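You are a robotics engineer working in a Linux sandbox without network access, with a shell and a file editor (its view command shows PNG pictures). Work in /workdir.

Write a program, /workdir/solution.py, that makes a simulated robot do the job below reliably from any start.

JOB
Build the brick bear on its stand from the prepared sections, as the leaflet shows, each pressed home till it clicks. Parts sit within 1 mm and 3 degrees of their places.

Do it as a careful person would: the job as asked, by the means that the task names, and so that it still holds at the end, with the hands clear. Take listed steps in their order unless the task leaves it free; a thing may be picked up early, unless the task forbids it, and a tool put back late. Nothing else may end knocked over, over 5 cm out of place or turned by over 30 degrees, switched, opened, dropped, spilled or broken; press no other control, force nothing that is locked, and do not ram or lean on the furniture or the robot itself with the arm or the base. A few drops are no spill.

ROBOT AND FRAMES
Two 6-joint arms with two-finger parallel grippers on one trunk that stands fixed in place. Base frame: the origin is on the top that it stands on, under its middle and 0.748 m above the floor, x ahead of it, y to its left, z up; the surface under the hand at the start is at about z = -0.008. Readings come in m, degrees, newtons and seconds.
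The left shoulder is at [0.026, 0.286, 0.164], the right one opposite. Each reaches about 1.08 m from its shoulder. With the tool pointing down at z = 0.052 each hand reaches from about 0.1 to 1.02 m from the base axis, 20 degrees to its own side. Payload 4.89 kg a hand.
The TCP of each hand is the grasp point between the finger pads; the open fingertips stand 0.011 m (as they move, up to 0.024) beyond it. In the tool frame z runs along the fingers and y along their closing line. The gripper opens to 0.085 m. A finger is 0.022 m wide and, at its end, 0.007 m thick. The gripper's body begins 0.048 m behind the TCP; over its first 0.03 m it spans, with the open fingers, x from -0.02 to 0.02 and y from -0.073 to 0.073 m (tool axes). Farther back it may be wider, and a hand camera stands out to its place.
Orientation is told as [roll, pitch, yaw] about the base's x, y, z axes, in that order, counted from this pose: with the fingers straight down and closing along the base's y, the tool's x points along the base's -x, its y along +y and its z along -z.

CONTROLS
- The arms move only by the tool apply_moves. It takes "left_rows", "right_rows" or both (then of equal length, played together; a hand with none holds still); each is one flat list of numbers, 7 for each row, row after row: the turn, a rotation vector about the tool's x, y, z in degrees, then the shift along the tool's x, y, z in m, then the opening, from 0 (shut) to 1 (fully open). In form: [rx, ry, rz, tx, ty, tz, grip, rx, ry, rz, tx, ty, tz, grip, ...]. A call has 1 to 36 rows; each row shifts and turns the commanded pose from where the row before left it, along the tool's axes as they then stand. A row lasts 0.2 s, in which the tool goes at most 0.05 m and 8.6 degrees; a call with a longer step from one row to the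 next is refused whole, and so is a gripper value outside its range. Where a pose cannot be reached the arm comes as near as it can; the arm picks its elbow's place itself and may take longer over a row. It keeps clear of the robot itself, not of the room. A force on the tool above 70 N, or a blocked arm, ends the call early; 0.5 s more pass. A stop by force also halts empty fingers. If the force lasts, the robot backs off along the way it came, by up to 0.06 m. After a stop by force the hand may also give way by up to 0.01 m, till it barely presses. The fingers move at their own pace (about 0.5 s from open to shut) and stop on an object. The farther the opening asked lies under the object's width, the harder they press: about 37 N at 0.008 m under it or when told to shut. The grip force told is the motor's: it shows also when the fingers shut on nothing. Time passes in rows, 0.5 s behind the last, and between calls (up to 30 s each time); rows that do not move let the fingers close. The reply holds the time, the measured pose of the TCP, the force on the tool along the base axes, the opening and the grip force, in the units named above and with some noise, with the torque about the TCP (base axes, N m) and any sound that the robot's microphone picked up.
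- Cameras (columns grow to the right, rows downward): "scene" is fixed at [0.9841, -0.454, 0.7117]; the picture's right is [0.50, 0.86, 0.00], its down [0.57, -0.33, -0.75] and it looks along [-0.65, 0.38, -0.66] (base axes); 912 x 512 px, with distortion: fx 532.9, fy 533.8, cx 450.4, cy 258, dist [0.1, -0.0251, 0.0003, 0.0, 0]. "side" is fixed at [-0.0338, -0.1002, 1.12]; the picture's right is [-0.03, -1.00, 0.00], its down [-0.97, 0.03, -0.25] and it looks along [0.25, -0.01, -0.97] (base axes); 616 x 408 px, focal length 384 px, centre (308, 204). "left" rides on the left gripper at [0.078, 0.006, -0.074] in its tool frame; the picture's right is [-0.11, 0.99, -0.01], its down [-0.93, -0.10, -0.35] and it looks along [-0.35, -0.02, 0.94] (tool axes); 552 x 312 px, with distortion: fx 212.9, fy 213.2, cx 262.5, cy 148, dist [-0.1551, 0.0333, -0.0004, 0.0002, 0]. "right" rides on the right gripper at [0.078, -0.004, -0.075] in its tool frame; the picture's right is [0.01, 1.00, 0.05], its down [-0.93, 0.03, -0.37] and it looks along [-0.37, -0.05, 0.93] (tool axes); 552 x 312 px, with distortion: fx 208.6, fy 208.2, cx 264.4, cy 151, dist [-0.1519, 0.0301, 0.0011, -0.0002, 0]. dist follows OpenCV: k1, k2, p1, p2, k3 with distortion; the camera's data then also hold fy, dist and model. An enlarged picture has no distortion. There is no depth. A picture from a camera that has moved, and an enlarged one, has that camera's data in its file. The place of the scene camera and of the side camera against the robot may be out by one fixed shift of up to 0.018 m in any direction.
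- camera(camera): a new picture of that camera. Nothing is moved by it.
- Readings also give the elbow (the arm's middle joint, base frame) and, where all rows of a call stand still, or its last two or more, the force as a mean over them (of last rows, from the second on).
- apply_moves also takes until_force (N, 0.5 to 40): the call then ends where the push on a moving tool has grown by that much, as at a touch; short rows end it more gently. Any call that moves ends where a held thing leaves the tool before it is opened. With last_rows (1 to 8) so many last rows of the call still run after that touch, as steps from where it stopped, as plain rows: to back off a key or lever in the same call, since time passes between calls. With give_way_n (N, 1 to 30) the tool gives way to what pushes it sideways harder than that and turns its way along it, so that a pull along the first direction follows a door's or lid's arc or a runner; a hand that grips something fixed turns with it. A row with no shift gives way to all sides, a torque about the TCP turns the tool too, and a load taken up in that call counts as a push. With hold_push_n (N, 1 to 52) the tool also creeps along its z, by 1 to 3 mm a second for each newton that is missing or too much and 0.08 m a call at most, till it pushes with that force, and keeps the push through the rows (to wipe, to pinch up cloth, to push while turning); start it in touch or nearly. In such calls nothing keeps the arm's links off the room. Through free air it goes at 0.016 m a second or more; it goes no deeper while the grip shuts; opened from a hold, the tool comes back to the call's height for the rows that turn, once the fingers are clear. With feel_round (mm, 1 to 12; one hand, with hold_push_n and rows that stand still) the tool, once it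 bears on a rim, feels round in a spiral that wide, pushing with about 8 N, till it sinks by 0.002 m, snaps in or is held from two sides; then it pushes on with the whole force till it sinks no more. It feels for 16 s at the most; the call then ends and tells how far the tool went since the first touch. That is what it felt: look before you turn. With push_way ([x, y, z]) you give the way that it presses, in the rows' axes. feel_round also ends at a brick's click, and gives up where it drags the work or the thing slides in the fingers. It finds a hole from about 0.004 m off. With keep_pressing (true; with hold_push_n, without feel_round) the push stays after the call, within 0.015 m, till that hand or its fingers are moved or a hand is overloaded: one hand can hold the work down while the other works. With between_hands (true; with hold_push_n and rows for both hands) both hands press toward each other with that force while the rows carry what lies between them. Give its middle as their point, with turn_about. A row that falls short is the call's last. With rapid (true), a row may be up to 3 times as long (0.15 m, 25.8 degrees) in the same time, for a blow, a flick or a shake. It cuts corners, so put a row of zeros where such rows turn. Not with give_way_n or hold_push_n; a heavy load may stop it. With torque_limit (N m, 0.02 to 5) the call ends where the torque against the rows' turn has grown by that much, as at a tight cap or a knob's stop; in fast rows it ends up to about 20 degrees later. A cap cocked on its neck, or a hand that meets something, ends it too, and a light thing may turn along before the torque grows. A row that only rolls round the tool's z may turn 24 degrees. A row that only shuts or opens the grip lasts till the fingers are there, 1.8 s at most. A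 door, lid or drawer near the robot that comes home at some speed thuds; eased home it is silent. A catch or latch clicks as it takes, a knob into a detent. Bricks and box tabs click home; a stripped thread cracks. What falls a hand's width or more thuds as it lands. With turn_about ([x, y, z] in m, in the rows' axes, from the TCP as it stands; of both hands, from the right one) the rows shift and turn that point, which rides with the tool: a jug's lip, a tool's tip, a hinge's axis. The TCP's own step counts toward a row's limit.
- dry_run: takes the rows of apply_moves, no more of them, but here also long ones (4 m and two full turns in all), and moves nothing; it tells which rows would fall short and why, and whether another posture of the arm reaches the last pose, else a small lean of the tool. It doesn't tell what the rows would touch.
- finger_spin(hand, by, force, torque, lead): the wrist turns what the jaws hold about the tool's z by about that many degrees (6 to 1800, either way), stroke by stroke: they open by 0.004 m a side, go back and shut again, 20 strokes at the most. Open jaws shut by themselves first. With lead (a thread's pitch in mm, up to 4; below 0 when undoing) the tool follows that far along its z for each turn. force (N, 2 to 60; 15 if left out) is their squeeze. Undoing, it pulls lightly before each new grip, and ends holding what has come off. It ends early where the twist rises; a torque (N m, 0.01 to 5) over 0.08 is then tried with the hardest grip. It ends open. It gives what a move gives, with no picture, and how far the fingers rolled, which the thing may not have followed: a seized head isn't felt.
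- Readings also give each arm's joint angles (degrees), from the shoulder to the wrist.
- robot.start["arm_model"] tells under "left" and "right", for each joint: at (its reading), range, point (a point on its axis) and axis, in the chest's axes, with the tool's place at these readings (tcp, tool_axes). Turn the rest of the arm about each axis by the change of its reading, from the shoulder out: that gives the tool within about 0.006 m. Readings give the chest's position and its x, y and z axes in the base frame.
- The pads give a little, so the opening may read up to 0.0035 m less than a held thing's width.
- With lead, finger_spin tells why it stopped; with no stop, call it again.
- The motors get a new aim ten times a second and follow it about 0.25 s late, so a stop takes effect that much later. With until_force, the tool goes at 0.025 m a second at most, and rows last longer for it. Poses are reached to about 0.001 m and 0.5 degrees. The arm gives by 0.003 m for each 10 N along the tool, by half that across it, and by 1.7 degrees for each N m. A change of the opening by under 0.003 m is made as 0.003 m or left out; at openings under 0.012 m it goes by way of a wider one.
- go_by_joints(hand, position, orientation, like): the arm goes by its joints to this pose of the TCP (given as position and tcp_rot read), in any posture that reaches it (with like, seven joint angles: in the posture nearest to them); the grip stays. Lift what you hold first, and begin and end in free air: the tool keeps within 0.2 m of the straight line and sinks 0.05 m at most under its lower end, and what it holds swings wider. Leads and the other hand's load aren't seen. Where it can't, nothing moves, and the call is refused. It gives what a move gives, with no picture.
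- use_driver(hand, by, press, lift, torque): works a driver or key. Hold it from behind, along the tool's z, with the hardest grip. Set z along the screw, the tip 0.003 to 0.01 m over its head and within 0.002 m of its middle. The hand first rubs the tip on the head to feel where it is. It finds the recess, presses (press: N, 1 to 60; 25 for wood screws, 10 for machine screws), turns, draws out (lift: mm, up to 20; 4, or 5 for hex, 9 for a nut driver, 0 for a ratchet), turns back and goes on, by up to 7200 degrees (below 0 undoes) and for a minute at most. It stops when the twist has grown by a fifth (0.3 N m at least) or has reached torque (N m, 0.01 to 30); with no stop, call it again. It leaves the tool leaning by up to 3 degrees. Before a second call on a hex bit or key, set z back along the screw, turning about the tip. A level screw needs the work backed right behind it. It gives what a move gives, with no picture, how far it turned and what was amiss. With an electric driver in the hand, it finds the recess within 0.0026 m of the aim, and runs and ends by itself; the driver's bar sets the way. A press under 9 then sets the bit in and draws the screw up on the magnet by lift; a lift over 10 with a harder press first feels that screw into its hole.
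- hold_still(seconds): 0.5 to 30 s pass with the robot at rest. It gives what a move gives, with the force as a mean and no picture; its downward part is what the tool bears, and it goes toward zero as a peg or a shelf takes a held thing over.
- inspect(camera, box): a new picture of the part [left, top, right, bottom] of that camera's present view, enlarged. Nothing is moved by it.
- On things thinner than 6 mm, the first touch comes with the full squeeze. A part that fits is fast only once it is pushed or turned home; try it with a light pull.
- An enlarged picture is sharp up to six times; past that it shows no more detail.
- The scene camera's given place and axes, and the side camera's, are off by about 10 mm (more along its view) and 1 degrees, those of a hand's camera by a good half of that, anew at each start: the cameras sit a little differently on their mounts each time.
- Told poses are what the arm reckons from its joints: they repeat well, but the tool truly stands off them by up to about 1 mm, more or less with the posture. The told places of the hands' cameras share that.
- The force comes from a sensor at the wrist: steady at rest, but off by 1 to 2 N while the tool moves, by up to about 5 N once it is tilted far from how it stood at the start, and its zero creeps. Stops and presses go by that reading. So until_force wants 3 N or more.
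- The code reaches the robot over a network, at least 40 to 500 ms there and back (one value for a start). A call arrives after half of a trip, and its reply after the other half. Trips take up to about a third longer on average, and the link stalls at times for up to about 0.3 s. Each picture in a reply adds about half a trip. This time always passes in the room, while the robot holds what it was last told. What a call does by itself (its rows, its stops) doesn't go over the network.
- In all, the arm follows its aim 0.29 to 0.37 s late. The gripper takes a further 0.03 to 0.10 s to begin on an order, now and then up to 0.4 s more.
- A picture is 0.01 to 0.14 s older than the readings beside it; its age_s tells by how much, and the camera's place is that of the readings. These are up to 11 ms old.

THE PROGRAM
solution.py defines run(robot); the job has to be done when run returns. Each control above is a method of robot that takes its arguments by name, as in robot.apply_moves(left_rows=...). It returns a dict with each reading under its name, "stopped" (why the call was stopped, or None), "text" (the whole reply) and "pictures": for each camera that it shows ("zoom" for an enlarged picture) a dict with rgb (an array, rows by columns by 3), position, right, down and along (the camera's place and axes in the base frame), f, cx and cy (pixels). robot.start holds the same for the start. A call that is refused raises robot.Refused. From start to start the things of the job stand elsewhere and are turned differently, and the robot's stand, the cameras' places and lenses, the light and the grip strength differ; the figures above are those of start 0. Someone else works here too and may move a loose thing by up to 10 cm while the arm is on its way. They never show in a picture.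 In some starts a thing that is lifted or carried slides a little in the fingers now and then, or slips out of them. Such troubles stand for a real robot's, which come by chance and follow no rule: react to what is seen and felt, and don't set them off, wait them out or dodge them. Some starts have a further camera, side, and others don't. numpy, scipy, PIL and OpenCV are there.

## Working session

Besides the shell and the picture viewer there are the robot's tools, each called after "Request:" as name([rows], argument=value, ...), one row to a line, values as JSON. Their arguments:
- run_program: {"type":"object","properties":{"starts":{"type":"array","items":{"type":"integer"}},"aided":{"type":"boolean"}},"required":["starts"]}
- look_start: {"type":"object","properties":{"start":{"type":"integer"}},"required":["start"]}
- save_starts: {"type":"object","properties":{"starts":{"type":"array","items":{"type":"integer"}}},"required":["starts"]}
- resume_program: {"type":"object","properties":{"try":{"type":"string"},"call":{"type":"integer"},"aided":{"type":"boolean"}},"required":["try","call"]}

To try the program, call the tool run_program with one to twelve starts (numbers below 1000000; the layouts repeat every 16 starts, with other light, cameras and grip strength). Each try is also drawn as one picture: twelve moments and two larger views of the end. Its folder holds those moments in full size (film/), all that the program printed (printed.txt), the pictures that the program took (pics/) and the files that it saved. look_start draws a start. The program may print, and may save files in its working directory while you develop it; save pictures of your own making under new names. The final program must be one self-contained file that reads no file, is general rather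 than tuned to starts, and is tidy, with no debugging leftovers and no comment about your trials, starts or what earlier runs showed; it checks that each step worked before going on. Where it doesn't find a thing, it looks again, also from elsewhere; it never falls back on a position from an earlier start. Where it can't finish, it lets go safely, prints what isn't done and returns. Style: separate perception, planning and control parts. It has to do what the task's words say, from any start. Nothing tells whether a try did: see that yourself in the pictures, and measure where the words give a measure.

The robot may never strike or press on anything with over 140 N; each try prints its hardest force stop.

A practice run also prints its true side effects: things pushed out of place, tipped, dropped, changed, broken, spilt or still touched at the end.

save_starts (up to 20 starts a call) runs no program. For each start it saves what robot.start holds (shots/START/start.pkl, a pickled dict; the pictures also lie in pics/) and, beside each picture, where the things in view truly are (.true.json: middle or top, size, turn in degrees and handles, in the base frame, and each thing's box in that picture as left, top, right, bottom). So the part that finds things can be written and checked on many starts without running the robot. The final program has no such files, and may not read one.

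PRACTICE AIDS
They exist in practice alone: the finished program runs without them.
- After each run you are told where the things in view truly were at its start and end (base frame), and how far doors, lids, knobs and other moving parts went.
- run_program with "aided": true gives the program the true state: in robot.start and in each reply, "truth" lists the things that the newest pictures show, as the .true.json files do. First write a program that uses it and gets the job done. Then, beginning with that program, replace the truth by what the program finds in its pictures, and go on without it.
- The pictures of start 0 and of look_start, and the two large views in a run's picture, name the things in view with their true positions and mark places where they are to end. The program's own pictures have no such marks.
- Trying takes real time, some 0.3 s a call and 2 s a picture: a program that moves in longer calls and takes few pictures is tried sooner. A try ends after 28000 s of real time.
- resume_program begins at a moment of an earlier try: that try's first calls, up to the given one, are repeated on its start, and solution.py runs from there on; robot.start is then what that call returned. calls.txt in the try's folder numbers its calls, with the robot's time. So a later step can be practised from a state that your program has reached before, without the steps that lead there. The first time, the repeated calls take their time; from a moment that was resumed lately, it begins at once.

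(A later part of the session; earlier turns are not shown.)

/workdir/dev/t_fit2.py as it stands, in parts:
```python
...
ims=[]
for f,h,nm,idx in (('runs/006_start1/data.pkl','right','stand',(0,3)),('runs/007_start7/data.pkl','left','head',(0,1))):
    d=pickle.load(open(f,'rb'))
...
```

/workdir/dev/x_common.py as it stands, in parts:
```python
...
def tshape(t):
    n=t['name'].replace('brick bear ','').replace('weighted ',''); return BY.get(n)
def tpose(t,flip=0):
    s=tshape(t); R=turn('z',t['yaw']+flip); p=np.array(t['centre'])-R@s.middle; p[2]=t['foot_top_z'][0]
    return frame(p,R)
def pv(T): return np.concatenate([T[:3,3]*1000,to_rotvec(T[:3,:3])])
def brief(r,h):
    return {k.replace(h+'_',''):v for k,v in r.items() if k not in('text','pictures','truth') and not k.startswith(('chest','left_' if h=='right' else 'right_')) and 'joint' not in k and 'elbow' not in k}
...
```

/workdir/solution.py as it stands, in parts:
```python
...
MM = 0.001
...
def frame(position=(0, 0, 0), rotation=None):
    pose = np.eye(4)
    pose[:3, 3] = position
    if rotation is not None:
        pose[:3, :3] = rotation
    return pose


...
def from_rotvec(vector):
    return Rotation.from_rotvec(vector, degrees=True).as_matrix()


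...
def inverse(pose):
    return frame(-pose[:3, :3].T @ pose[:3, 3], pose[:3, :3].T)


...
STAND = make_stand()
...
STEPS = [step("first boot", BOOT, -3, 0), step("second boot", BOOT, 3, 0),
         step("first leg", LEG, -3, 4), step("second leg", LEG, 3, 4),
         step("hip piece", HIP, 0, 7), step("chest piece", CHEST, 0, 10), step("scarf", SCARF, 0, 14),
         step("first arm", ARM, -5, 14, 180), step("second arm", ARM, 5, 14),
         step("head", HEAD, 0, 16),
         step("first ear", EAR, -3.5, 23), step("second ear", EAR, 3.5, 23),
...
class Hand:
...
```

```bash
cd /workdir && cat src/c_fit.py src/e_arm.py src/g_hand.py
```

```text
# ======================================================================================
# Perception: pictures, and the fit of a shape's edges to them
# ======================================================================================

def told_pose(picture):
    axes = np.array([picture["right"], picture["down"], picture["along"]]).T
    return frame(picture["position"], Rotation.from_matrix(axes).as_matrix())


class Lens:
    """Maps points in a camera's axes to pixels and back."""

    def __init__(self, picture):
        self.focal = np.array([picture["f"], picture.get("fy", picture["f"])])
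        self.centre = np.array([picture["cx"], picture["cy"]]) - 0.5
        self.k1, self.k2 = picture.get("dist", (0, 0))[:2]
        self.size = np.array(picture["rgb"].shape[1::-1])

    def project(self, points):
        flat = points[..., :2] / np.maximum(points[..., 2:], 1e-3)
        r2 = np.minimum((flat ** 2).sum(axis=-1, keepdims=True), 4.0)
        return self.centre + self.focal * flat * (1 + self.k1 * r2 + self.k2 * r2 ** 2)

    def rays(self, pixels):
        flat = bent = (np.asarray(pixels, float) - self.centre) / self.focal
        for _ in range(12 if self.k1 else 0):
            r2 = np.minimum((flat ** 2).sum(axis=-1, keepdims=True), 4.0)
            flat = bent / (1 + self.k1 * r2 + self.k2 * r2 ** 2)
        return np.concatenate([flat, np.ones_like(flat[..., :1])], axis=-1)

    def shows(self, pixels, margin=0.0):
        return ((pixels > margin) & (pixels < self.size - 1 - margin)).all(axis=-1)


class Mount:
    """How a camera truly sits against the place that is told for it."""

    def __init__(self):
        self.error = np.eye(4)


class View:
    """A picture with its camera, and the solids (boxes, pose) that are known to stand in its way."""

    def __init__(self, picture, mount, screens=()):
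        self.lens, self.told, self.mount = Lens(picture), told_pose(picture), mount
        self.screens = list(screens)
        self.rgb = np.asarray(picture["rgb"], np.float32) / 255
        red, green, blue = np.moveaxis(self.rgb ** 0.8, -1, 0)
        chroma = cv2.GaussianBlur(np.dstack([red - green, (red + green) / 2 - blue]), (0, 0), 0.8)
        self.contrast = np.dstack([cv2.GaussianBlur((red + green + blue) / 3, (0, 0), 0.7), 1.3 * chroma])

    @property
    def pose(self):
        return self.told @ self.mount.error

    def project(self, points):
        return self.lens.project(transform(inverse(self.pose), points))

    def onto_level(self, pixels, height):
        rays = self.lens.rays(pixels) @ self.pose[:3, :3].T
        return self.pose[:3, 3] + rays * (height - self.pose[2, 3]) / np.minimum(rays[..., 2:], -1e-3)

    def hides(self, points, others=()):
        hidden = np.zeros(len(points), bool)
        for boxes, pose in [*self.screens, *others]:
            local = inverse(pose)
            hidden |= blocked(transform(local, points), transform(local, self.pose[:3, 3]), boxes)
        return hidden


def sample(image, pixels):
    grid = pixels.reshape(len(pixels), -1, 2).astype(np.float32)
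    values = cv2.remap(image, grid, None, cv2.INTER_LINEAR, borderMode=cv2.BORDER_REPLICATE)
    return values.reshape(pixels.shape[:-1] + image.shape[2:])


class Body:
    """Shapes that move as one, with a guess of their pose and how far off that may be.

    The spread holds three lengths and three angles, along and about the given axes.
    """

    def __init__(self, members, pose, spread, views, axes=np.eye(3), pivot=None):
        self.members = [(members, np.eye(4))] if isinstance(members, Shape) else members
        self.guess, self.pose, self.views, self.axes = pose, pose, views, axes
        self.spread = np.concatenate([spread[:3], np.radians(spread[3:])])
        self.pivot = np.zeros(3) if pivot is None else pivot
        self.support, self.count = 0.0, 0

    def visible_edges(self, view):
        """Points on the edges that the view shows, with their directions, in the body's axes."""
        solids = [(shape.boxes, self.pose @ place) for shape, place in self.members]
        points, tangents = [], []
        for shape, place in self.members:
            sight = unit(transform(inverse(self.pose @ place), view.pose[:3, 3]) - shape.points)
            facing = np.einsum("nsk,nk->ns", shape.sides, sight)
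            nearer, farther = facing.max(axis=1), facing.min(axis=1)
            outline = shape.convex & (nearer > 0.04) & (farther < 0)
            keep = outline | ((farther > 0.08) & (shape.sharp | ~shape.convex))
            keep[keep] = ~view.hides(transform(self.pose @ place, shape.probes[keep]), solids)
            points.append(transform(place, shape.points[keep]))
            tangents.append(shape.tangents[keep] @ place[:3, :3].T)
        return np.vstack(points), np.vstack(tangents)

    def drift(self):
        shift = transform(self.pose, self.pivot) - transform(self.guess, self.pivot)
        spin = np.radians(to_rotvec(self.pose[:3, :3] @ self.guess[:3, :3].T))
        return np.concatenate([shift @ self.axes, spin @ self.axes])

    def nudge(self, change):
        pivot = transform(self.pose, self.pivot)
        spin = from_rotvec(np.degrees(self.axes @ change[3:]))
        self.pose = frame(pivot + self.axes @ change[:3], spin) @ frame(-pivot) @ self.pose


class EdgeMatches:
    """Where a picture has its strongest step within reach of each of a body's edge points."""

    def __init__(self, body, view, edges, reach):
        self.body, self.view = body, view
        points, tangents = edges
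        to_camera = inverse(view.pose) @ body.pose
        pixels = view.lens.project(transform(to_camera, points))
        along = view.lens.project(transform(to_camera, points + MM * tangents)) - pixels
        self.scale = view.lens.focal[0] / max(transform(to_camera, body.pivot)[2], 0.05)
        self.reach = max(reach * self.scale, 2.0)
        keep = view.lens.shows(pixels, 3.0) & (np.linalg.norm(along, axis=1) > 0.25 * MM * self.scale)
        self.points, pixels, along = points[keep], pixels[keep], along[keep]
        self.normals = unit(along) @ np.array([[0, 1], [-1, 0]])
        self.found, self.weights = pixels, np.zeros(len(pixels))
        if len(pixels):
            self._search(pixels, along)

    def _search(self, pixels, along):
        pace = max(self.reach / 16, 0.5)
        count, half = int(self.reach / pace) + 1, 2
        offsets = pace * np.arange(-count - half, count + half + 1)
        spots = (pixels[:, None, None] + offsets[:, None, None] * self.normals[:, None, None]
                 + np.linspace(-1, 1, 7)[:, None] * along[:, None, None])
        profile = sample(self.view.contrast, spots).mean(axis=2)
        rise = profile[:, 4:] + profile[:, 3:-1] - profile[:, 1:-3] - profile[:, :-4]
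        strength, offsets = np.linalg.norm(rise, axis=2) / 2, offsets[half + 1:-half - 1]
        before, middle, after = strength[:, :-2], strength[:, 1:-1], strength[:, 2:]
        peaks = middle * ((middle >= before) & (middle > after))
        best = np.arange(len(pixels)), np.argmax(peaks * np.exp(-0.8 * (offsets / self.reach) ** 2), axis=1)
        bend = np.minimum(before[best] + after[best] - 2 * middle[best], -1e-6)
        between = np.clip((before[best] - after[best]) / (2 * bend), -0.5, 0.5)
        self.found = pixels + (offsets[best[1]] + pace * between)[:, None] * self.normals
        self.weights = peaks[best] ** 2 / (peaks[best] ** 2 + 0.025 ** 2)

    def misses(self):
        pixels = self.view.project(transform(self.body.pose, self.points))
        return ((self.found - pixels) * self.normals).sum(axis=1)

    def equations(self, tightness):
        """Weighted rows that tie the misses to a change of the body's pose and of the camera's mount."""
        body, camera = self.body, self.view.pose
        world = transform(body.pose, self.points)
        seen = transform(inverse(camera), world)
        pull = self.normals * self.view.lens.focal / seen[:, 2:]
        pull = np.column_stack([pull, -(pull * seen[:, :2]).sum(axis=1) / seen[:, 2]])
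        push = pull @ camera[:3, :3].T
        lever = np.cross(world - transform(body.pose, body.pivot), push)
        misses = self.misses()
        limit = max(tightness * self.reach, 0.6)
        weights = np.sqrt(self.weights) / (1 + (misses / limit) ** 2) / max(0.5 * MM * self.scale, 1.0)
        return (np.hstack([push @ body.axes, lever @ body.axes]) * weights[:, None],
                -np.hstack([pull, np.cross(seen, pull)]) * weights[:, None], misses * weights)

    def agreement(self):
        return self.weights * np.exp(-(self.misses() / max(0.35 * MM * self.scale, 0.9)) ** 2)


def solve_step(bodies, matches, mount, tightness):
    size = 6 * len(bodies) + 6
    spread = np.concatenate([body.spread for body in bodies] + [[8 * MM] * 3, np.radians([1.0] * 3)])
    error = mount.error if mount else np.eye(4)
    drift = np.concatenate([body.drift() for body in bodies] + [error[:3, 3], np.radians(to_rotvec(error[:3, :3]))])
    normal, right = np.diag(spread ** -2), -drift / spread ** 2
    for match in matches:
        of_body, of_mount, misses = match.equations(tightness)
        rows, at = np.zeros((len(misses), size)), 6 * bodies.index(match.body)
        rows[:, at:at + 6] = of_body
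        rows[:, -6:] = of_mount * (match.view.mount is mount)
        normal += rows.T @ rows
        right += rows.T @ misses
    change = np.linalg.solve(normal, right).reshape(-1, 6)
    for body, own in zip(bodies, change):
        body.nudge(own)
    if mount:
        mount.error = error @ frame(change[-1, :3], from_rotvec(np.degrees(change[-1, 3:])))


def fit_edges(bodies, reach, mount=None):
    """Moves the bodies, and the mount if one is given, until their edges lie on those of their views."""
    reaches = [reach, reach]
    while reaches[-1] > 0.5 * MM:
        reaches.append(max(0.6 * reaches[-1], 0.5 * MM))
    pairs = [(body, view) for body in bodies for view in body.views]
    for stage, reach in enumerate(reaches + reaches[-1:]):
        if stage in (0, 2):
            edges = [body.visible_edges(view) for body, view in pairs]
        matches = [EdgeMatches(body, view, seen, reach) for (body, view), seen in zip(pairs, edges)]
        for tightness in (1.0, 0.6, 0.4):
            solve_step(bodies, matches, mount, tightness)
    for body in bodies:
        agreement = np.concatenate([match.agreement() for match in matches if match.body is body])
        body.count, body.support = len(agreement), agreement.sum() / max(len(agreement), 20)
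    return bodies[0]


# ======================================================================================
# Planning: the arm's build and its ways
# ======================================================================================

FULL_OPENING = 85 * MM
FINGER_WIDTH = 22 * MM
ROLL_LIMIT = 168.0


def tool_down(position, facing):
    """The tool pointing down, with its camera on the side that faces the given way."""
    return frame(position, turn("z", facing) @ np.diag([1.0, -1.0, -1.0]))


def tip_reach(opening):
    """How far the fingertips stand beyond the TCP: they swing forward as they close."""
    link = 59 * MM
    return 24 * MM - link + np.sqrt(link ** 2 - (opening / 2 - 5.5 * MM) ** 2)


def finger_boxes(opening, margin=0.0):
    tip, half, x = tip_reach(opening), opening / 2, FINGER_WIDTH / 2
    one = np.array([[(-x, half, tip - 38 * MM), (x, half + 7.5 * MM, tip)],
                    [(-x, half, tip - 38 * MM), (x, half + 14 * MM, tip - 14 * MM)],
                    [(-x - 3 * MM, half + 3 * MM, -60 * MM), (x + 3 * MM, half + 30 * MM, tip - 34 * MM)]])
    return np.vstack([one, np.sort(one * (1, -1, 1), axis=1)]) + [[-margin], [margin]]


class Linkage:
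    """The kinematics of one arm in its elbow-up posture, from the arm model."""

    def __init__(self, start, side):
        model, chest = start["arm_model"][side], np.array(start["chest position"])
        points, across = np.array(model["point"]) + chest, np.array(model["axis"][1])
        self.base = points[0]
        self.offsets = (points - self.base) @ across
        flat = points - np.outer(self.offsets, across)
        self.upper, self.fore = np.linalg.norm(flat[3] - flat[1]), np.linalg.norm(flat[4] - flat[3])
        self.knuckle = abs((points[6] - points[5]) @ model["axis"][5])
        self.tool = abs((np.array(model["tcp"]) + chest - points[5]) @ model["axis"][6])
        self.outward = np.sign(self.base[1])

    def _wrist(self, position, pointing):
        """The wrist's centre, the level axis across the arm and the axis of the last but one joint."""
        centre = position - self.tool * pointing
        x, y = (centre - self.base)[:2]
        heading = np.arctan2(y, x) - np.arcsin(np.clip(self.offsets[6] / np.hypot(x, y), -1, 1))
        across = np.array([-np.sin(heading), np.cos(heading), 0])
        return centre, across, unit(np.cross(pointing, across))

    def roll(self, pose):
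        axis = self._wrist(pose[:3, 3], pose[:3, 2])[2]
        return np.degrees(np.arctan2(-axis @ pose[:3, 1], -axis @ pose[:3, 0]))

    def pose(self, position, roll, pointing=np.array([0, 0, -1.0])):
        x = from_rotvec(-roll * pointing) @ -self._wrist(np.asarray(position), pointing)[2]
        return frame(position, np.column_stack([x, np.cross(pointing, x), pointing]))

    def polar(self, position):
        x, y = (position - self.base)[:2]
        return np.array([np.hypot(x, y), np.degrees(np.arctan2(y, x)), position[2]])

    def around_base(self, radius, bearing, height):
        return np.append(self.base[:2] + radius * turn("z", bearing)[:2, 0], height)

    def between(self, a, b, share, swing=False):
        """A pose on the way from a to b, straight or swung round the base, that keeps the wrist in range."""
        def mix(first, second):
            return first + share * (second - first)

        position = (self.around_base(*mix(self.polar(a[:3, 3]), self.polar(b[:3, 3]))) if swing
                    else mix(a[:3, 3], b[:3, 3]))
        return self.pose(position, mix(self.roll(a), self.roll(b)), unit(mix(a[:3, 2], b[:3, 2])))

    def way(self, a, b, pace=0.04, angle=7.5, swing=False):
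        """Poses from a to b that lie no more than a pace and an angle apart."""
        coarse = [self.between(a, b, share, swing) for share in np.linspace(0, 1, 7)]
        length, turned = 6 * np.max([gap(p, q) for p, q in zip(coarse, coarse[1:])], axis=0)
        count = int(max(length / pace, turned / angle)) + 1
        return [self.between(a, b, k / count, swing) for k in range(1, count + 1)]


# ======================================================================================
# Control: one hand
# ======================================================================================

MAX_ROWS = 36


class Setback(Exception):
    """A step did not go as planned; it may be tried again."""


class Hand:
    def __init__(self, robot, side):
        self.robot, self.side = robot, side
        self.linkage, self.mount = Linkage(robot.start, side), Mount()
        self.reading = robot.start
        self.aim, self.opening = self.pose, FULL_OPENING
        picture = robot.start["pictures"][side]
        self.lens = Lens(picture)
        self.bracket = inverse(self.pose) @ told_pose(picture)

    @property
    def pose(self):
        rotation = turn("xyz", self.reading[self.side + "_tcp_rot"]) @ np.diag([-1.0, 1.0, -1.0])
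        return frame(self.reading[self.side + "_position"], rotation)

    @property
    def width(self):
        return self.reading[self.side + "_gripper_width"]

    @property
    def force(self):
        return np.array(self.reading[self.side + "_ft_force"])

    def rows(self, poses):
        rows = []
        for before, after in zip([self.aim] + poses, poses):
            change = inverse(before) @ after
            rows += [*to_rotvec(change[:3, :3]), *change[:3, 3], np.clip(self.opening / FULL_OPENING, 0, 1)]
        return {self.side + "_rows": [float(value) for value in rows]}

    def send(self, poses, **options):
        self.reading = self.robot.apply_moves(**self.rows(poses), **options)
        self.aim = self.pose if self.reading["stopped"] or "hold_push_n" in options else poses[-1]
        return self.reading

    def follow(self, poses, rest=0):
        poses = poses + poses[-1:] * rest
        for first in range(0, len(poses), MAX_ROWS):
            if self.send(poses[first:first + MAX_ROWS])["stopped"]:
                raise Setback(f"the {self.side} arm was stopped: {self.reading['stopped']}")
        distance, angle = gap(self.aim, self.pose)
        if distance > 5 * MM or angle > 3:
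            self.aim = self.pose
            raise Setback(f"the {self.side} arm fell short")

    def move(self, pose, pace=0.04, rest=0):
        self.follow(self.linkage.way(self.aim, pose, pace), rest)

    def settle(self, pose):
        """Goes to a pose in free air and takes out what the arm lags or sags."""
        self.move(pose, 0.02, rest=3)
        self.aim = self.pose
        self.move(pose, rest=1)

    def set_opening(self, opening):
        self.opening = min(opening, FULL_OPENING)
        self.send([self.aim] * 3)

    def look(self, points, margin=8 * MM):
        """An enlarged picture that holds the points, and the tool's pose as it was taken."""
        camera = inverse(self.pose @ self.bracket @ self.mount.error)
        seen = transform(camera, points)
        pixels, border = self.lens.project(seen), margin * self.lens.focal[0] / seen[:, 2].mean()
        low, high = pixels.min(axis=0) - border, pixels.max(axis=0) + border
        half = self.lens.size / 2 * np.clip(((high - low) / self.lens.size).max(), 1 / 6, 0.98)
        middle = np.clip((low + high) / 2, half + 0.01, self.lens.size - half - 0.01)
        box = [float(value) for value in (*(middle - half), *(middle + half))]
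        picture = self.robot.inspect(camera=self.side, box=box)["pictures"]["zoom"]
        tool = told_pose(picture) @ inverse(self.bracket)
        view = View(picture, self.mount, [(finger_boxes(self.width, 0.5 * MM), tool)])
        view.tool = tool
        return view
```

```bash
cd /workdir && cat dev/lib.py dev/x_common.py dev/x3.py; grep -n "press" runs/010_start7/log.txt | head -3 | cut -c1-2500
```

```text
import glob,pickle,sys,time,os
import numpy as np
from PIL import Image
np.set_printoptions(precision=2,suppress=True,linewidth=200)
for _f in sorted(glob.glob('/workdir/src/*.py')):
    exec(compile(open(_f).read(),_f,'exec'),globals())
BY={s.name:s for s in SHAPES}
def tshape(t):
    n=t['name'].replace('brick bear ','').replace('weighted ',''); return BY.get(n)
def tpose(t,flip=0):
    s=tshape(t); R=turn('z',t['yaw']+flip); p=np.array(t['centre'])-R@s.middle; p[2]=t['foot_top_z'][0]
    return frame(p,R)
def tposes(TT):
    out=[];na=0
    for t in TT:
        s=tshape(t)
        if s is None: continue
        out.append((s,tpose(t,180 if (s is ARM and na==0) else 0),t)); na+=s is ARM
    return out
def overlay(view,bodies,k=1):
    im=cv2.resize((view.rgb*255).astype(np.uint8),None,fx=k,fy=k,interpolation=cv2.INTER_CUBIC)
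    for b in bodies:
        m=EdgeMatches(b,view,b.visible_edges(view),0.5*MM); a=m.agreement()
        for p,w in zip(view.project(transform(b.pose,m.points)),a):
            q=((p+.5)*k-.5)*16
            cv2.circle(im,(int(q[0]),int(q[1])),18,(0,255,255) if w>.35 else (255,0,255),-1,cv2.LINE_AA,4)
    return im
def sheet(ims,cols,out):
    h=max(i.shape[0] for i in ims);w=max(i.shape[1] for i in ims)
    M=np.zeros((h*((len(ims)+cols-1)//cols),w*cols,3),np.uint8)
    for i,im in enumerate(ims): M[(i//cols)*h:(i//cols)*h+im.shape[0],(i%cols)*w:(i%cols)*w+im.shape[1]]=im
    Image.fromarray(M).save(out)
def pv(T): return np.concatenate([T[:3,3]*1000,to_rotvec(T[:3,:3])])

# ---- experiment helpers
import pickle,time
np.set_printoptions(precision=2,suppress=True,linewidth=200)
BY={s.name:s for s in SHAPES}
def tshape(t):
    n=t['name'].replace('brick bear ','').replace('weighted ',''); return BY.get(n)
def tpose(t,flip=0):
    s=tshape(t); R=turn('z',t['yaw']+flip); p=np.array(t['centre'])-R@s.middle; p[2]=t['foot_top_z'][0]
    return frame(p,R)
def pv(T): return np.concatenate([T[:3,3]*1000,to_rotvec(T[:3,:3])])
def brief(r,h):
    return {k.replace(h+'_',''):v for k,v in r.items() if k not in('text','pictures','truth') and not k.startswith(('chest','left_' if h=='right' else 'right_')) and 'joint' not in k and 'elbow' not in k}
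GR={'boot':(0,0,-8,3,48),'leg':(0,0,0,3.5,32),'hip piece':(0,0,0,3,48),'chest piece':(0,0,0,3,48),'scarf':(90,0,0,3.2,48),'arm':(0,-3,0,3.2,16),'head':(0,0,0,28.8,48),'ear':(0,-3,0,3.5,16),'hat':(0,0,0,3,32)}
def grasp_of(h,s,T,goal):
    a,x,y,z,w=GR[s.name]; best=None
    for k in range(s.symmetry):
      for f in (0,180):
        G=tool_down(np.array([x,y,z])*MM+[0,0,tip_reach(w*MM)],a+f); T2=T@frame(rotation=turn('z',360*k/s.symmetry))
        c=max(abs(h.linkage.roll(T2@G)),abs(h.linkage.roll(goal@G)))
        if best is None or c<best[0]: best=(c,G,T2)
    return best[1],best[2],w*MM
def at(T,z): T=T.copy();T[2,3]=z;return T
def calib(h,S):
    vs=[]
    for roll,z in ((0,0.25),(-120,0.1),(0,0.07),(120,0.1)):
        h.move(h.linkage.pose(S[:3,3]+[0,0,z],roll),rest=3)
        vs.append(h.look(transform(S,STAND.corners),15*MM))
    b=Body(STAND,S,[2*MM,2*MM,.3*MM,.1,.1,2],vs)
    fit_edges([b],12*MM,h.mount);fit_edges([b],4*MM,h.mount)
    print('mount',pv(h.mount.error),b.support)
    return b.pose
def fetch(h,s,T,goal,top):
    G,T,w=grasp_of(h,s,T,goal)
    h.move(at(h.aim,top)); h.opening=FULL_OPENING; h.move(at(T@G,top)); h.move(at(T@G,0.09),rest=3)
    v=h.look(transform(T,s.corners))
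    b=fit_edges([Body(s,T,[2*MM,2*MM,.5*MM,.1,.1,2],[v])],3*MM)
    if s is ARM:
        b2=fit_edges([Body(s,T@frame(rotation=turn('z',180)),[2*MM,2*MM,.5*MM,.1,.1,2],[v])],3*MM)
        if b2.support>b.support: return fetch(h,s,b2.pose,goal,0.09)
    print(s.name,'seen',pv(inverse(T)@b.pose),round(b.support,2)); T=b.pose
    h.aim=v.tool; h.opening=w+14*MM
    h.settle(T@G); h.set_opening(0); print(' width',h.width,w)
    h.move(raised(h.aim,0.07),0.02,rest=2)
    return inverse(G)
def inhand(h,s,held):
    v=h.look(transform(h.pose@held,s.corners),4*MM)
    b=fit_edges([Body(s,v.tool@held,[1*MM,1*MM,1*MM,1,2,1],[v],axes=v.tool[:3,:3])],2*MM)
    new=inverse(v.tool)@b.pose
    print(' in hand',pv(inverse(held)@new),round(b.support,2),b.count)
    return new
def hover(h,P,heights=(16,11,7,3.5)):
    fix=np.zeros(3); spin=np.zeros(3)
    for z in heights:
        Q=raised(P,z*MM)
        A=frame(Q[:3,3]+fix,from_rotvec(spin)@Q[:3,:3])
        h.move(A,0.02,rest=1)
        e=Q[:3,3]-h.pose[:3,3]; e[2]=0; fix+=0.8*e
        w=to_rotvec(Q[:3,:3]@h.pose[:3,:3].T); spin+=0.6*w
        log('   hover',z,e[:2]*1000,w)
def log(*a): print(*a,file=open('log.txt','a'))
def run(robot):
    global print
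    import builtins
    print=lambda *a,file=None: builtins.print(*a,file=open('log.txt','a'))
    L,Rr=Hand(robot,'left'),Hand(robot,'right')
    TT=[(tshape(t),tpose(t)) for t in robot.start['truth'] if tshape(t)]
    for h,y in ((L,.75),(Rr,-.3)):
        h.move(at(h.aim,.35)); h.move(h.linkage.pose([.4,y,.35],0))
    L.move(L.linkage.pose([-.1,.85,.35],0))
    h=Rr
    S=calib(h,TT[0][1])
    members=[(STAND,np.eye(4))]
    for st in STEPS:
        i=[k for k,(s,T) in enumerate(TT) if s is st.shape][0]; s,T=TT.pop(i)
        top=S[2,3]+max(p[2,3]+m.high[2] for m,p in members)
        held=fetch(h,s,T,S@st.place,max(top+0.06,0.1))
        held=inhand(h,s,held)
        P=S@st.place@inverse(held)
        up=top-(S@st.place)[2,3]
        h.move(at(h.aim,max(P[2,3]+up+0.03,0.12)))
        V=raised(P,up+0.02)@frame([-0.05,0,0])
        h.move(at(V,h.aim[2,3]));h.move(V,rest=3)
        held=inhand(h,s,held)
        mem=[(m,p) for m,p in members if p[2,3]+m.high[2]>st.place[2,3]-0.015]
        v=h.look(np.vstack([transform(S@p,m.corners) for m,p in mem])); v.screens.append((s.boxes+[[-MM],[2*MM]],v.tool@held))
        b=fit_edges([Body(mem,S,[2*MM,2*MM,.5*MM,.1,.1,2],[v],pivot=st.place[:3,3])],2*MM); print(' bear',pv(inverse(S@st.place)@b.pose@st.place),round(b.support,2),b.count)
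        P=b.pose@st.place@inverse(held)
        h.move(raised(P,up+0.02),0.02)
        hover(h,P,np.array([16,11,7,3.5])+(19.2 if s is HAT else 12.8 if s is ARM else 0))
        f0=h.force
        if s in (HAT,ARM):
            for k in range(7 if s is HAT else 5):
                h.send([raised(h.aim,-3*MM)]*3); print('   down',pv(inverse(P)@h.pose),(h.force-f0)@P[:3,:3])
                if (h.force-f0)[2]>4: break
        else:
            h.send([raised(h.aim,-3*MM)]*3); print('   down',pv(inverse(P)@h.pose),(h.force-f0)@P[:3,:3])
        r=h.send([h.aim]*10,hold_push_n=25,feel_round=2)
        print('  press',pv(inverse(P)@h.pose),brief(r,h.side))
        h.set_opening(h.width+8*MM); h.move(raised(h.aim,0.06),0.02,rest=3); h.aim=h.pose
        v=h.look(transform(S@st.place,s.corners),15*MM)
        v.screens+=[(m.boxes,b.pose@p) for m,p in members]
        c=fit_edges([Body(s,b.pose@st.place,[2*MM,2*MM,2*MM,2,2,2],[v])],2*MM); print('  placed',pv(inverse(b.pose@st.place)@c.pose),round(c.support,2))
        members.append((s,st.place))
12:  press [-0.11  0.08  0.46  0.21  0.4   0.21] {'stopped': 'stopped in row 10 (right hand): it sank and bears again, or is held from two sides; the commanded pose is now the measured one', 'time': 59.3, 'position': [0.3148, 0.0297, 0.036], 'tcp_rot': [0.2, -0.2, -103.2], 'ft_force': [-0.5, -0.6, 1.1], 'mean force': [-1.14, -0.56, 8.96], 'ft_torque': [0.04, -0.01, -0.03], 'gripper_width': 0.0476, 'grip_force': 36.0, 'the right tool went since the first touch': [0.0006, -0.0002, -0.0018], 'heard': 'click', 'stopped in row 10 (right hand)': 'it sank and bears again, or is held from two sides; the commanded pose is now the measured one'}
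24:  press [-0.05  0.18  0.8  -0.15 -0.32  0.01] {'stopped': 'stopped in row 10 (right hand): it sank and bears again, or is held from two sides; the commanded pose is now the measured one', 'time': 99.0, 'position': [0.3034, -0.0179, 0.0361], 'tcp_rot': [0.2, 0.1, 76.9], 'ft_force': [0.0, -0.7, 2.0], 'mean force': [-1.53, -0.61, 11.22], 'ft_torque': [-0.05, 0.11, -0.02], 'gripper_width': 0.0476, 'grip_force': 35.5, 'the right tool went since the first touch': [-0.0003, 0.0005, -0.0023], 'heard': 'click', 'stopped in row 10 (right hand)': 'it sank and bears again, or is held from two sides; the commanded pose is now the measured one'}
36:  press [ 0.3   0.07 -0.17 -0.17 -0.45  0.05] {'stopped': 'stopped in row 10 (right hand): it sank and bears again, or is held from two sides; the commanded pose is now the measured one', 'time': 129.9, 'position': [0.322, 0.0263, 0.0649], 'tcp_rot': [0.2, 0.1, 76.6], 'ft_force': [0.2, 0.2, 1.2], 'mean force': [0.14, -1.02, 8.41], 'ft_torque': [-0.01, 0.06, 0.01], 'gripper_width': 0.0317, 'grip_force': 36.1, 'the right tool went since the first touch': [-0.0012, -0.0004, -0.0017], 'heard': 'click', 'stopped in row 10 (right hand)': 'it sank and bears again, or is held from two sides; the commanded pose is now the measured one'}
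```

```bash
cd /workdir && sed -E "s/'stopped in row.*//; s/'stopped': 'stopped in row 10 \(right hand\): //; s/; the commanded pose is now the measured one//" runs/010_start7/log.txt | cut -c1-420; cat t1.txt | head -40
```

```text
mount [-2.75  0.81 -3.32  0.39 -0.26 -0.19] 0.8158014199246213
boot seen [-1.45 -0.31 -0.23  0.01 -0.01  0.36] 0.85
 width 0.0476 0.048
 in hand [ 0.39 -0.27 -0.38 -0.02 -0.46  0.14] 0.74 121
 in hand [-0.02 -0.05 -0.11 -0.34  1.02 -0.24] 0.81 120
 bear [-0.22 -0.28  0.01  0.01 -0.03  0.09] 0.93 195
   hover 16.0 [-0.86 -0.47] [-0.27 -0.26 -0.19]
   hover 11.0 [-0.26  0.43] [ 0.04  0.19 -0.2 ]
   hover 7.0 [-0.76 -0.37] [-0.15 -0.18  0.21]
   hover 3.5 [ 0.64 -0.07] [-0.15 -0.18  0.21]
   down [-0.04 -0.85 -1.35  0.11  0.1   0.21] [-1.95 -1.07 -4.89]
  press [-0.11  0.08  0.46  0.21  0.4   0.21] {'stopped': 
  placed [ 0.21 -0.01 -0.47 -0.07 -0.26  0.03] 0.85
boot seen [-0.37 -0.09 -0.02 -0.01  0.   -0.18] 0.83
 width 0.0476 0.048
 in hand [ 0.07  0.1  -0.74 -0.03 -0.59 -0.02] 0.86 116
 in hand [-0.14  0.01 -0.09  0.12  1.   -0.  ] 0.83 116
 bear [ 0.39 -0.01  0.03 -0.01  0.    0.07] 0.83 280
   hover 16.0 [ 1.67 -0.19] [-0.18  0.2  -0.09]
   hover 11.0 [ 0.17 -0.69] [-0.18  0.2  -0.09]
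   hover 7.0 [-0.13  0.41] [ 0.28 -0.02  0.41]
   hover 3.5 [-0.33  0.21] [ 0.28 -0.01 -0.09]
   down [ 0.24 -0.39 -1.6   0.05  0.28 -0.09] [ 0.12  0.39 -3.7 ]
  press [-0.05  0.18  0.8  -0.15 -0.32  0.01] {'stopped': 
  placed [ 0.11 -0.17 -0.7   0.09  0.31  0.18] 0.85
leg seen [ 0.7   0.12  0.05 -0.    0.01 -0.21] 0.87
 width 0.0317 0.032
 in hand [-0.51  0.19 -0.51  0.08  0.4   0.16] 0.82 59
 in hand [-0.3  -0.03 -0.33  0.    0.12 -0.04] 0.82 59
 bear [ 0.13 -0.02 -0.27 -0.   -0.01 -0.04] 0.82 182
   hover 16.0 [-0.26  0.57] [-0.06 -0.05  0.05]
   hover 11.0 [0.24 0.17] [-0.16 -0.03  0.05]
   hover 7.0 [0.54 0.27] [-0.16 -0.03  0.05]
   hover 3.5 [-1.06 -0.23] [-0.16 -0.03  0.05]
   down [-0.3  -1.22 -1.78 -0.17 -0.15  0.05] [ 0.86  0.84 -4.89]
  press [ 0.3   0.07 -0.17 -0.17 -0.45  0.05] {'stopped': 
  placed [ 0.35 -0.31  0.15 -0.35  0.11  0.1 ] 0.93
leg seen [ 1.09  0.26  0.13 -0.    0.01 -0.04] 0.91
 width 0.0317 0.032
 in hand [ 0.08  0.2  -0.75  0.02  0.44 -0.09] 0.85 59
 in hand [-0.17 -0.05 -0.25 -0.01 -0.    0.05] 0.86 59
 bear [ 0.74 -0.21 -0.24  0.   -0.    0.17] 0.77 283
   hover 16.0 [0.7  1.05] [-0.1   0.29  0.22]
   hover 11.0 [ 0.   -0.15] [-0.19 -0.1  -0.18]
   hover 7.0 [ 0.2  -0.25] [-0.19 -0.1  -0.18]
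   hover 3.5 [ 0.   -0.15] [-0.19 -0.1  -0.18]
   down [-0.45  0.01 -1.17 -0.14 -0.16 -0.18] [-0.77  0.18 -1.71]
  press [-0.2   0.25  0.13 -0.34 -0.46 -0.18] {'stopped': 
  placed [ 0.19 -0.42  0.36 -0.36  0.19  0.11] 0.89
hip piece seen [-0.53  0.03 -0.61 -0.   -0.01 -0.22] 0.78
 width 0.0476 0.048
 in hand [-0.55  0.21  0.15 -0.03 -0.33 -0.  ] 0.78 144
 in hand [-0.13 -0.07 -0.26 -0.1   0.44  0.07] 0.83 144
 bear [ 0.44 -0.19 -0.04 -0.    0.    0.24] 0.83 95
   hover 16.0 [-0.97  0.38] [-0.19 -0.24  0.18]
   hover 11.0 [-0.07 -0.12] [-0.19 -0.24  0.18]
   hover 7.0 [-0.17 -0.22] [0.02 0.23 0.18]
   hover 3.5 [0.43 0.78] [ 0.02  0.23 -0.32]
   down [ 0.89  0.34 -1.31  0.13 -0.03 -0.32] [ 0.68 -0.16 -1.3 ]
  press [ 0.46 -0.17 -0.01  0.22  0.17  0.68] {'stopped': 
  placed [ 0.65  0.1  -0.21  0.06 -0.19 -0.63] 0.87
chest piece seen [ 1.06 -0.85 -0.49 -0.01  0.02 -0.17] 0.92
 width 0.0481 0.048
 in hand [-0.18  0.14 -0.66 -0.18  0.25 -0.22] 0.89 137
 in hand [ 0.05  0.01  0.03 -0.03 -0.03 -0.04] 0.82 137
 bear [ 1.26 -0.12 -0.04  0.   -0.   -0.38] 0.92 73
   hover 16.0 [-0.41  0.18] [ 0.21  0.2  -0.11]
   hover 11.0 [-0.41  0.48] [ 0.21  0.2  -0.11]
   hover 7.0 [-0.01  0.08] [-0.46 -0.05 -0.11]
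   hover 3.5 [ 0.29 -0.12] [ 0.   -0.27 -0.1 ]
   down [ 0.1   0.06 -1.69 -0.16 -0.04 -0.11] [ 1.68  0.92 -4.1 ]
  press [-0.58 -0.18  0.31 -0.26  0.16 -0.21] {'stopped': 
  placed [-0.05  0.   -0.54 -0.29 -0.31  0.27] 0.87
scarf seen [-0.61 -0.4  -0.33  0.    0.    0.55] 0.87
 width 0.0476 0.048
 in hand [0.15 0.99 0.37 0.23 0.27 0.04] 0.86 103
 in hand [ 0.03  0.01  0.01 -0.01  0.02  0.  ] 0.88 103
 bear [ 1.17 -0.22 -0.14 -0.   -0.   -0.09] 0.86 145
   hover 16.0 [-0.49  0.68] [ 0.08 -0.04 -0.21]
   hover 11.0 [-0.09  0.08] [ 0.08 -0.04  0.29]
   hover 7.0 [-0.09  0.28] [ 0.18 -0.07  0.29]
   hover 3.5 [-0.09  0.08] [-0.28  0.15 -0.21]
   down [-0.1  -0.07 -0.99 -0.31 -0.08 -0.11] [ 0.08 -1.07 -5.09]
  press [ 0.38 -0.18 -0.19 -0.71 -0.88 -0.51] {'stopped': 
  placed [ 0.12 -0.19  0.3   0.19  0.71  0.53] 0.9
== start 0 ['scene', 'right', 'left', 'side'] [0.5918, 0.1472, 0.2376] [0.0, 0.0, -0.1] [0.6233, -0.4882, 0.2747] [0.0, -0.1, -0.1] [-0.0001, -0.0, 0.1641]
    scene [ 0.9841 -0.454   0.7117] [-0.6526  0.3794 -0.6559] 532.9 (512, 912, 3)
    right [ 0.5452 -0.4916  0.3505] [ 0.3755 -0.0474 -0.9256] 208.6 (312, 552, 3)
    left [0.5139 0.1532 0.3103] [ 0.3494 -0.0235 -0.9367] 212.9 (312, 552, 3)
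    side [-0.0338 -0.1002  1.12  ] [ 0.2532 -0.0084 -0.9674] 384.3 (408, 616, 3)
   arm [0.156, -0.191, 0.011] [0.032, 0.016, 0.038] -95.0 0 [-0.008, 0.03]
   arm [0.412, -0.174, 0.011] [0.032, 0.016, 0.038] -149.0 0 [-0.008, 0.03]
   boot [0.141, 0.273, 0.005] [0.032, 0.048, 0.027] -129.0 0 [-0.008, 0.019]
   boot [0.292, -0.001, 0.005] [0.032, 0.048, 0.027] 31.0 0 [-0.008, 0.019]
   chest piece [0.425, 0.262, 0.005] [0.08, 0.048, 0.027] -111.0 0 [-0.008, 0.019]
   ear [0.244, 0.053, 0.001] [0.024, 0.016, 0.019] 119.0 0 [-0.008, 0.011]
   ear [0.285, -0.238, 0.001] [0.024, 0.016, 0.019] -129.0 0 [-0.008, 0.011]
   hat [0.072, -0.263, 0.005] [0.032, 0.032, 0.026] -34.0 0 [-0.008, 0.017]
   head [0.406, 0.061, 0.015] [0.064, 0.056, 0.046] -105.0 0 [-0.008, 0.038]
   hip piece [0.52, -0.386, 0.002] [0.08, 0.048, 0.021] 130.0 0 [-0.008, 0.013]
   leg [0.099, -0.002, 0.002] [0.032, 0.032, 0.021] -150.0 0 [-0.008, 0.013]
   leg [0.256, -0.298, 0.002] [0.032, 0.032, 0.021] -48.0 0 [-0.008, 0.013]
   scarf [0.186, -0.328, -0.001] [0.048, 0.056, 0.014] -162.0 0 [-0.008, 0.006]
   leaflet [0.574, -0.025, 0.118] [0.401, 0.184, 0.253] -92.0 0 [-0.008, 0.245]
   weighted stand [0.253, -0.107, 0.001] [0.128, 0.096, 0.018] -91.0 0 [-0.008, 0.009]
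== start 1 ['scene', 'right', 'left', 'side'] [0.5896, 0.1817, 0.271] [0.0, -0.1, 0.0] [0.5006, -0.2533, 0.3203] [0.1, 0.0, 0.0] [0.0002, -0.0001, 0.1641]
    scene [0.4315 0.7071 0.6537] [-0.1626 -0.7267 -0.6675] 624.4 (512, 912, 3)
    right [ 0.4241 -0.2472  0.3972] [ 0.3853  0.0498 -0.9214] 210.9 (312, 552, 3)
    left [0.5115 0.1772 0.3468] [ 0.3691  0.0206 -0.9291] 239.8 (312, 552, 3)
    side [ 0.0954 -0.0051  1.0177] [ 0.2741 -0.0083 -0.9617] 545.7 (408, 616, 3)
   arm [0.31, 0.254, 0.016] [0.032, 0.016, 0.038] -148.0 0 [-0.003, 0.036]
   arm [0.424, 0.046, 0.016] [0.032, 0.016, 0.038] -54.0 0 [-0.003, 0.036]
   boot [0.239, 0.37, 0.011] [0.032, 0.048, 0.027] 47.0 0 [-0.003, 0.024]
   boot [0.418, -0.179, 0.011] [0.032, 0.048, 0.027] 16.0 0 [-0.003, 0.024]
   chest piece [0.373, 0.27, 0.011] [0.08, 0.048, 0.027] 109.0 0 [-0.003, 0.024]
   ear [0.356, -0.281, 0.007] [0.024, 0.016, 0.019] 137.0 0 [-0.003, 0.016]
   ear [0.564, 0.261, 0.007] [0.024, 0.016, 0.019] 174.0 0 [-0.003, 0.016]
   hat [0.424, 0.143, 0.01] [0.032, 0.032, 0.026] -30.0 0 [-0.003, 0.023]
   head [0.168, -0.04, 0.02] [0.064, 0.056, 0.046] 54.0 0 [-0.003, 0.044]
   hip piece [0.239, 0.12, 0.008] [0.08, 0.048, 0.021] -153.0 0 [-0.003, 0.018]
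   leg [0.336, -0.188, 0.008] [0.032, 0.032, 0.021] -116.0 0 [-0.003, 0.018]
   leg [0.373, -0.393, 0.008] [0.032, 0.032, 0.021] 119.0 0 [-0.003, 0.018]
   scarf [0.229, -0.189, 0.004] [0.048, 0.056, 0.014] 98.0 0 [-0.003, 0.012]
   leaflet [0.604, -0.033, 0.132] [0.426, 0.195, 0.269] -93.0 0 [-0.003, 0.266]
   weighted stand [0.325, -0.065, 0.006] [0.128, 0.096, 0.018] 173.0 0 [-0.003, 0.015]
```

View /workdir/start0/pics/000_scene.png

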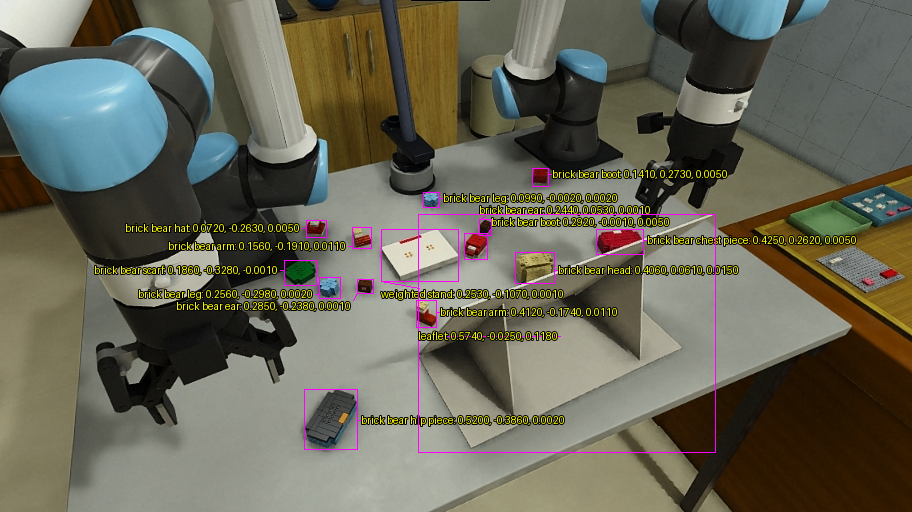

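```bash
cd /workdir && tail -14 runs/010_start7/calls.txt | cut -c1-200; grep -A22 "== start 7 " t1.txt | cut -c1-150; ls runs/010_start7; python3 -c "
import pickle
s=pickle.load(open('shots/7/start.pkl','rb'));print(s.keys());print(s['arm_model'])"
```

```text
171 252.8 s inspect
172 252.9 s inspect
173 254.2 s apply_moves
174 255.3 s apply_moves
175 256.4 s apply_moves
176 257.5 s apply_moves
177 258.6 s apply_moves
178 259.9 s apply_moves
179 264.4 s apply_moves
180 265.9 s apply_moves
181 268.0 s apply_moves
182 268.1 s inspect
183 269.0 s apply_moves
184 272.0 s apply_moves
== start 7 ['scene', 'right', 'left', 'side'] [0.6065, 0.3236, 0.2917] [0.0, 0.0, 0.1] [0.5464, -0.1256, 0.322] [0.0, 0.1, 0.1] [0.0001, 0.0002, 0.164
    scene [ 0.9667 -0.2354  1.1529] [-0.4916  0.2615 -0.8306] 693.4 (512, 912, 3)
    right [ 0.4629 -0.1287  0.4015] [ 0.4501 -0.0608 -0.8909] 220.6 (312, 552, 3)
    left [0.5249 0.3267 0.3653] [ 0.4068  0.0484 -0.9122] 176.9 (312, 552, 3)
    side [ 0.0043 -0.0602  0.9822] [ 0.4169  0.1338 -0.8991] 489.5 (408, 616, 3)
   arm [0.256, 0.449, 0.015] [0.032, 0.016, 0.038] -103.0 0 [-0.004, 0.034]
   arm [0.281, 0.169, 0.015] [0.032, 0.016, 0.038] 144.0 0 [-0.004, 0.034]
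   boot [0.217, 0.172, 0.009] [0.032, 0.048, 0.027] 62.0 0 [-0.004, 0.023]
   boot [0.393, 0.238, 0.009] [0.032, 0.048, 0.027] 8.0 0 [-0.004, 0.023]
   chest piece [0.503, 0.141, 0.009] [0.08, 0.048, 0.027] -67.0 0 [-0.004, 0.023]
   ear [0.429, 0.082, 0.005] [0.024, 0.016, 0.019] -3.0 0 [-0.004, 0.015]
   ear [0.514, -0.276, 0.005] [0.024, 0.016, 0.019] 21.0 0 [-0.004, 0.015]
   hat [0.347, -0.178, 0.009] [0.032, 0.032, 0.026] -81.0 0 [-0.004, 0.021]
   head [0.44, -0.036, 0.019] [0.064, 0.056, 0.046] 125.0 0 [-0.004, 0.042]
   hip piece [0.309, -0.29, 0.006] [0.08, 0.048, 0.021] -47.0 0 [-0.004, 0.017]
   leg [0.338, 0.352, 0.006] [0.032, 0.032, 0.021] -145.0 0 [-0.004, 0.017]
   leg [0.438, -0.152, 0.006] [0.032, 0.032, 0.021] -23.0 0 [-0.004, 0.017]
   scarf [0.251, -0.138, 0.003] [0.048, 0.056, 0.014] 43.0 0 [-0.004, 0.01]
   leaflet [0.656, -0.01, 0.125] [0.409, 0.188, 0.259] -93.0 0 [-0.004, 0.254]
   weighted stand [0.318, 0.004, 0.005] [0.128, 0.096, 0.018] -103.0 0 [-0.004, 0.013]
== start 8 ['scene', 'right', 'left', 'side'] [0.5262, 0.1943, 0.332] [-0.1, 0.1, 0.0] [0.6209, -0.415, 0.2386] [0.0, 0.0, 0.0] [0.0001, 0.0001, 0.163
    scene [ 0.8291 -0.2426  0.8687] [-0.5148  0.2213 -0.8283] 496.4 (512, 912, 3)
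    right [ 0.5503 -0.4162  0.3081] [ 0.4752  0.0347 -0.8792] 233.9 (312, 552, 3)
calls.txt
film
film.png
log.txt
pics
printed.txt
solution.py
dict_keys(['stopped', 'text', 'time', 'left_position', 'left_tcp_rot', 'left_ft_force', 'left_ft_torque', 'left_gripper_width', 'left_grip_force', 'left_joint angles', 'left_elbow', 'right_position', 'right_tcp_rot', 'right_ft_force', 'right_ft_torque', 'right_gripper_width', 'right_grip_force', 'right_joint angles', 'right_elbow', 'chest position', 'chest axes', 'pictures', 'arm_model'])
{'left': {'at': [-3.96, 6.79, 0.0, 90.89, 97.68, 90.0, -3.93], 'range': [[-170.0, 170.0], [-95.0, 112.0], [0.0, 0.0], [2.0, 164.0], [-66.0, 273.0], [-170.0, 170.0], [-175.0, 175.0]], 'point': [[0.06, 0.42, 0.0], [0.0695, 0.2823, 0.0], [0.0695, 0.2823, 0.0], [0.1106, 0.4165, 0.4221], [0.4981, 0.4433, 0.3697], [0.5069, 0.3166, 0.3697], [0.6067, 0.3235, 0.2697]], 'axis': [[0.0, 0.0, -1.0], [-0.069, 0.9976, 0.0], [0.0, 0.0, 0.0], [-0.069, 0.9976, 0.0], [0.069, -0.9976, 0.0], [0.9976, 0.069, 0.0], [0.0, 0.0, 1.0]], 'slides': [False, False, False, False, False, False, False], 'tcp': [0.6067, 0.3235, 0.1276], 'tool_axes': [[-1.0, -0.0006, 0.0], [-0.0006, 1.0, 0.0], [0.0, 0.0, -1.0]]}, 'right': {'at': [17.51, 8.25, 0.0, 84.76, 92.96, 89.93, 17.48], 'range': [[-170.0, 170.0], [-95.0, 112.0], [0.0, 0.0], [2.0, 164.0], [-66.0, 273.0], [-170.0, 170.0], [-175.0, 175.0]], 'point': [[0.06, -0.42, 0.0], [0.0185, -0.2884, 0.0], [0.0185, -0.2884, 0.0], [0.116, -0.395, 0.4206], [0.4894, -0.2772, 0.4001], [0.4511, -0.1561, 0.4001], [0.5464, -0.1259, 0.3]], 'axis': [[0.0, 0.0, 1.0], [-0.3009, 0.9536, 0.0], [0.0, 0.0, 0.0], [-0.3009, 0.9536, 0.0], [0.3009, -0.9536, 0.0], [-0.9536, -0.3009, 0.0008], [-0.0011, 0.0009, -1.0]], 'slides': [False, False, False, False, False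, False, False], 'tcp': [0.5462, -0.1258, 0.1579], 'tool_axes': [[-1.0, -0.0006, 0.0011], [-0.0006, 1.0, 0.0009], [-0.0011, 0.0009, -1.0]]}}
```

```bash
cd /workdir && python3 - <<'E'
import pickle,json,glob
s=pickle.load(open('shots/7/start.pkl','rb'))
d=pickle.load(open('runs/007_start7/data.pkl','rb'))
TT=[{k:t[k] for k in('name','centre','yaw','foot_top_z')} for t in d['truth']]
print([(t['name'],t['centre']) for t in TT])
src=open('dev/x3.py').read()
head,body=src.split("def run(robot):")
out=head+"ARMM=%r\nTRUTH=%r\n"%(s['arm_model'],TT)+'''
class Proxy:
    def __init__(s,r):
        s.r=r; s.start=dict(r.hold_still(seconds=0.5)); s.start['arm_model']=ARMM
        s.start['pictures']={h:r.camera(camera=h)['pictures'][h] for h in('left','right')}
    def __getattr__(s,k): return getattr(s.r,k)
def run(robot):
    global print
    import builtins
    print=lambda *a,file=None: builtins.print(*a,file=open('log.txt','a'))
    robot=Proxy(robot)
    h=Hand(robot,'right'); h.opening=h.width
    h.mount.error=frame(np.array([-2.75,0.81,-3.32])*MM,from_rotvec([0.39,-0.26,-0.19]))
    TT=[(tshape(t),tpose(t)) for t in TRUTH if tshape(t) and t['centre'][1]<0.4]
    S=TT[0][1]@frame([1.2*MM,0,0])
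    members=[(STAND,np.eye(4))]+[(st.shape,st.place) for st in STEPS[:7]]
    for st in STEPS[7:8]+STEPS[9:]:'''+body.split("for st in STEPS:")[1].replace("print('  press',pv(inverse(P)@h.pose),brief(r,h.side))","print('  press',pv(inverse(P)@h.pose),r.get('heard'),r.get('right_mean force'),r.get('the right tool went since the first touch'),r['stopped'])")
open('dev/x4.py','w').write(out)
E
cat src/*.py dev/x_common.py dev/x4.py > solution.py; python3 -c "import solution"
```

```text
[('weighted stand', [0.318, 0.004, 0.005]), ('brick bear boot', [0.217, 0.172, 0.009]), ('brick bear boot', [0.393, 0.238, 0.009]), ('brick bear leg', [0.338, 0.352, 0.006]), ('brick bear leg', [0.438, -0.152, 0.006]), ('brick bear hip piece', [0.309, -0.29, 0.006]), ('brick bear chest piece', [0.503, 0.141, 0.009]), ('brick bear scarf', [0.251, -0.138, 0.003]), ('brick bear arm', [0.256, 0.449, 0.015]), ('brick bear arm', [0.281, 0.169, 0.015]), ('brick bear head', [0.44, -0.036, 0.019]), ('brick bear ear', [0.429, 0.082, 0.005]), ('brick bear ear', [0.514, -0.276, 0.005]), ('brick bear hat', [0.347, -0.178, 0.009]), ('leaflet', [0.656, -0.01, 0.125])]
```

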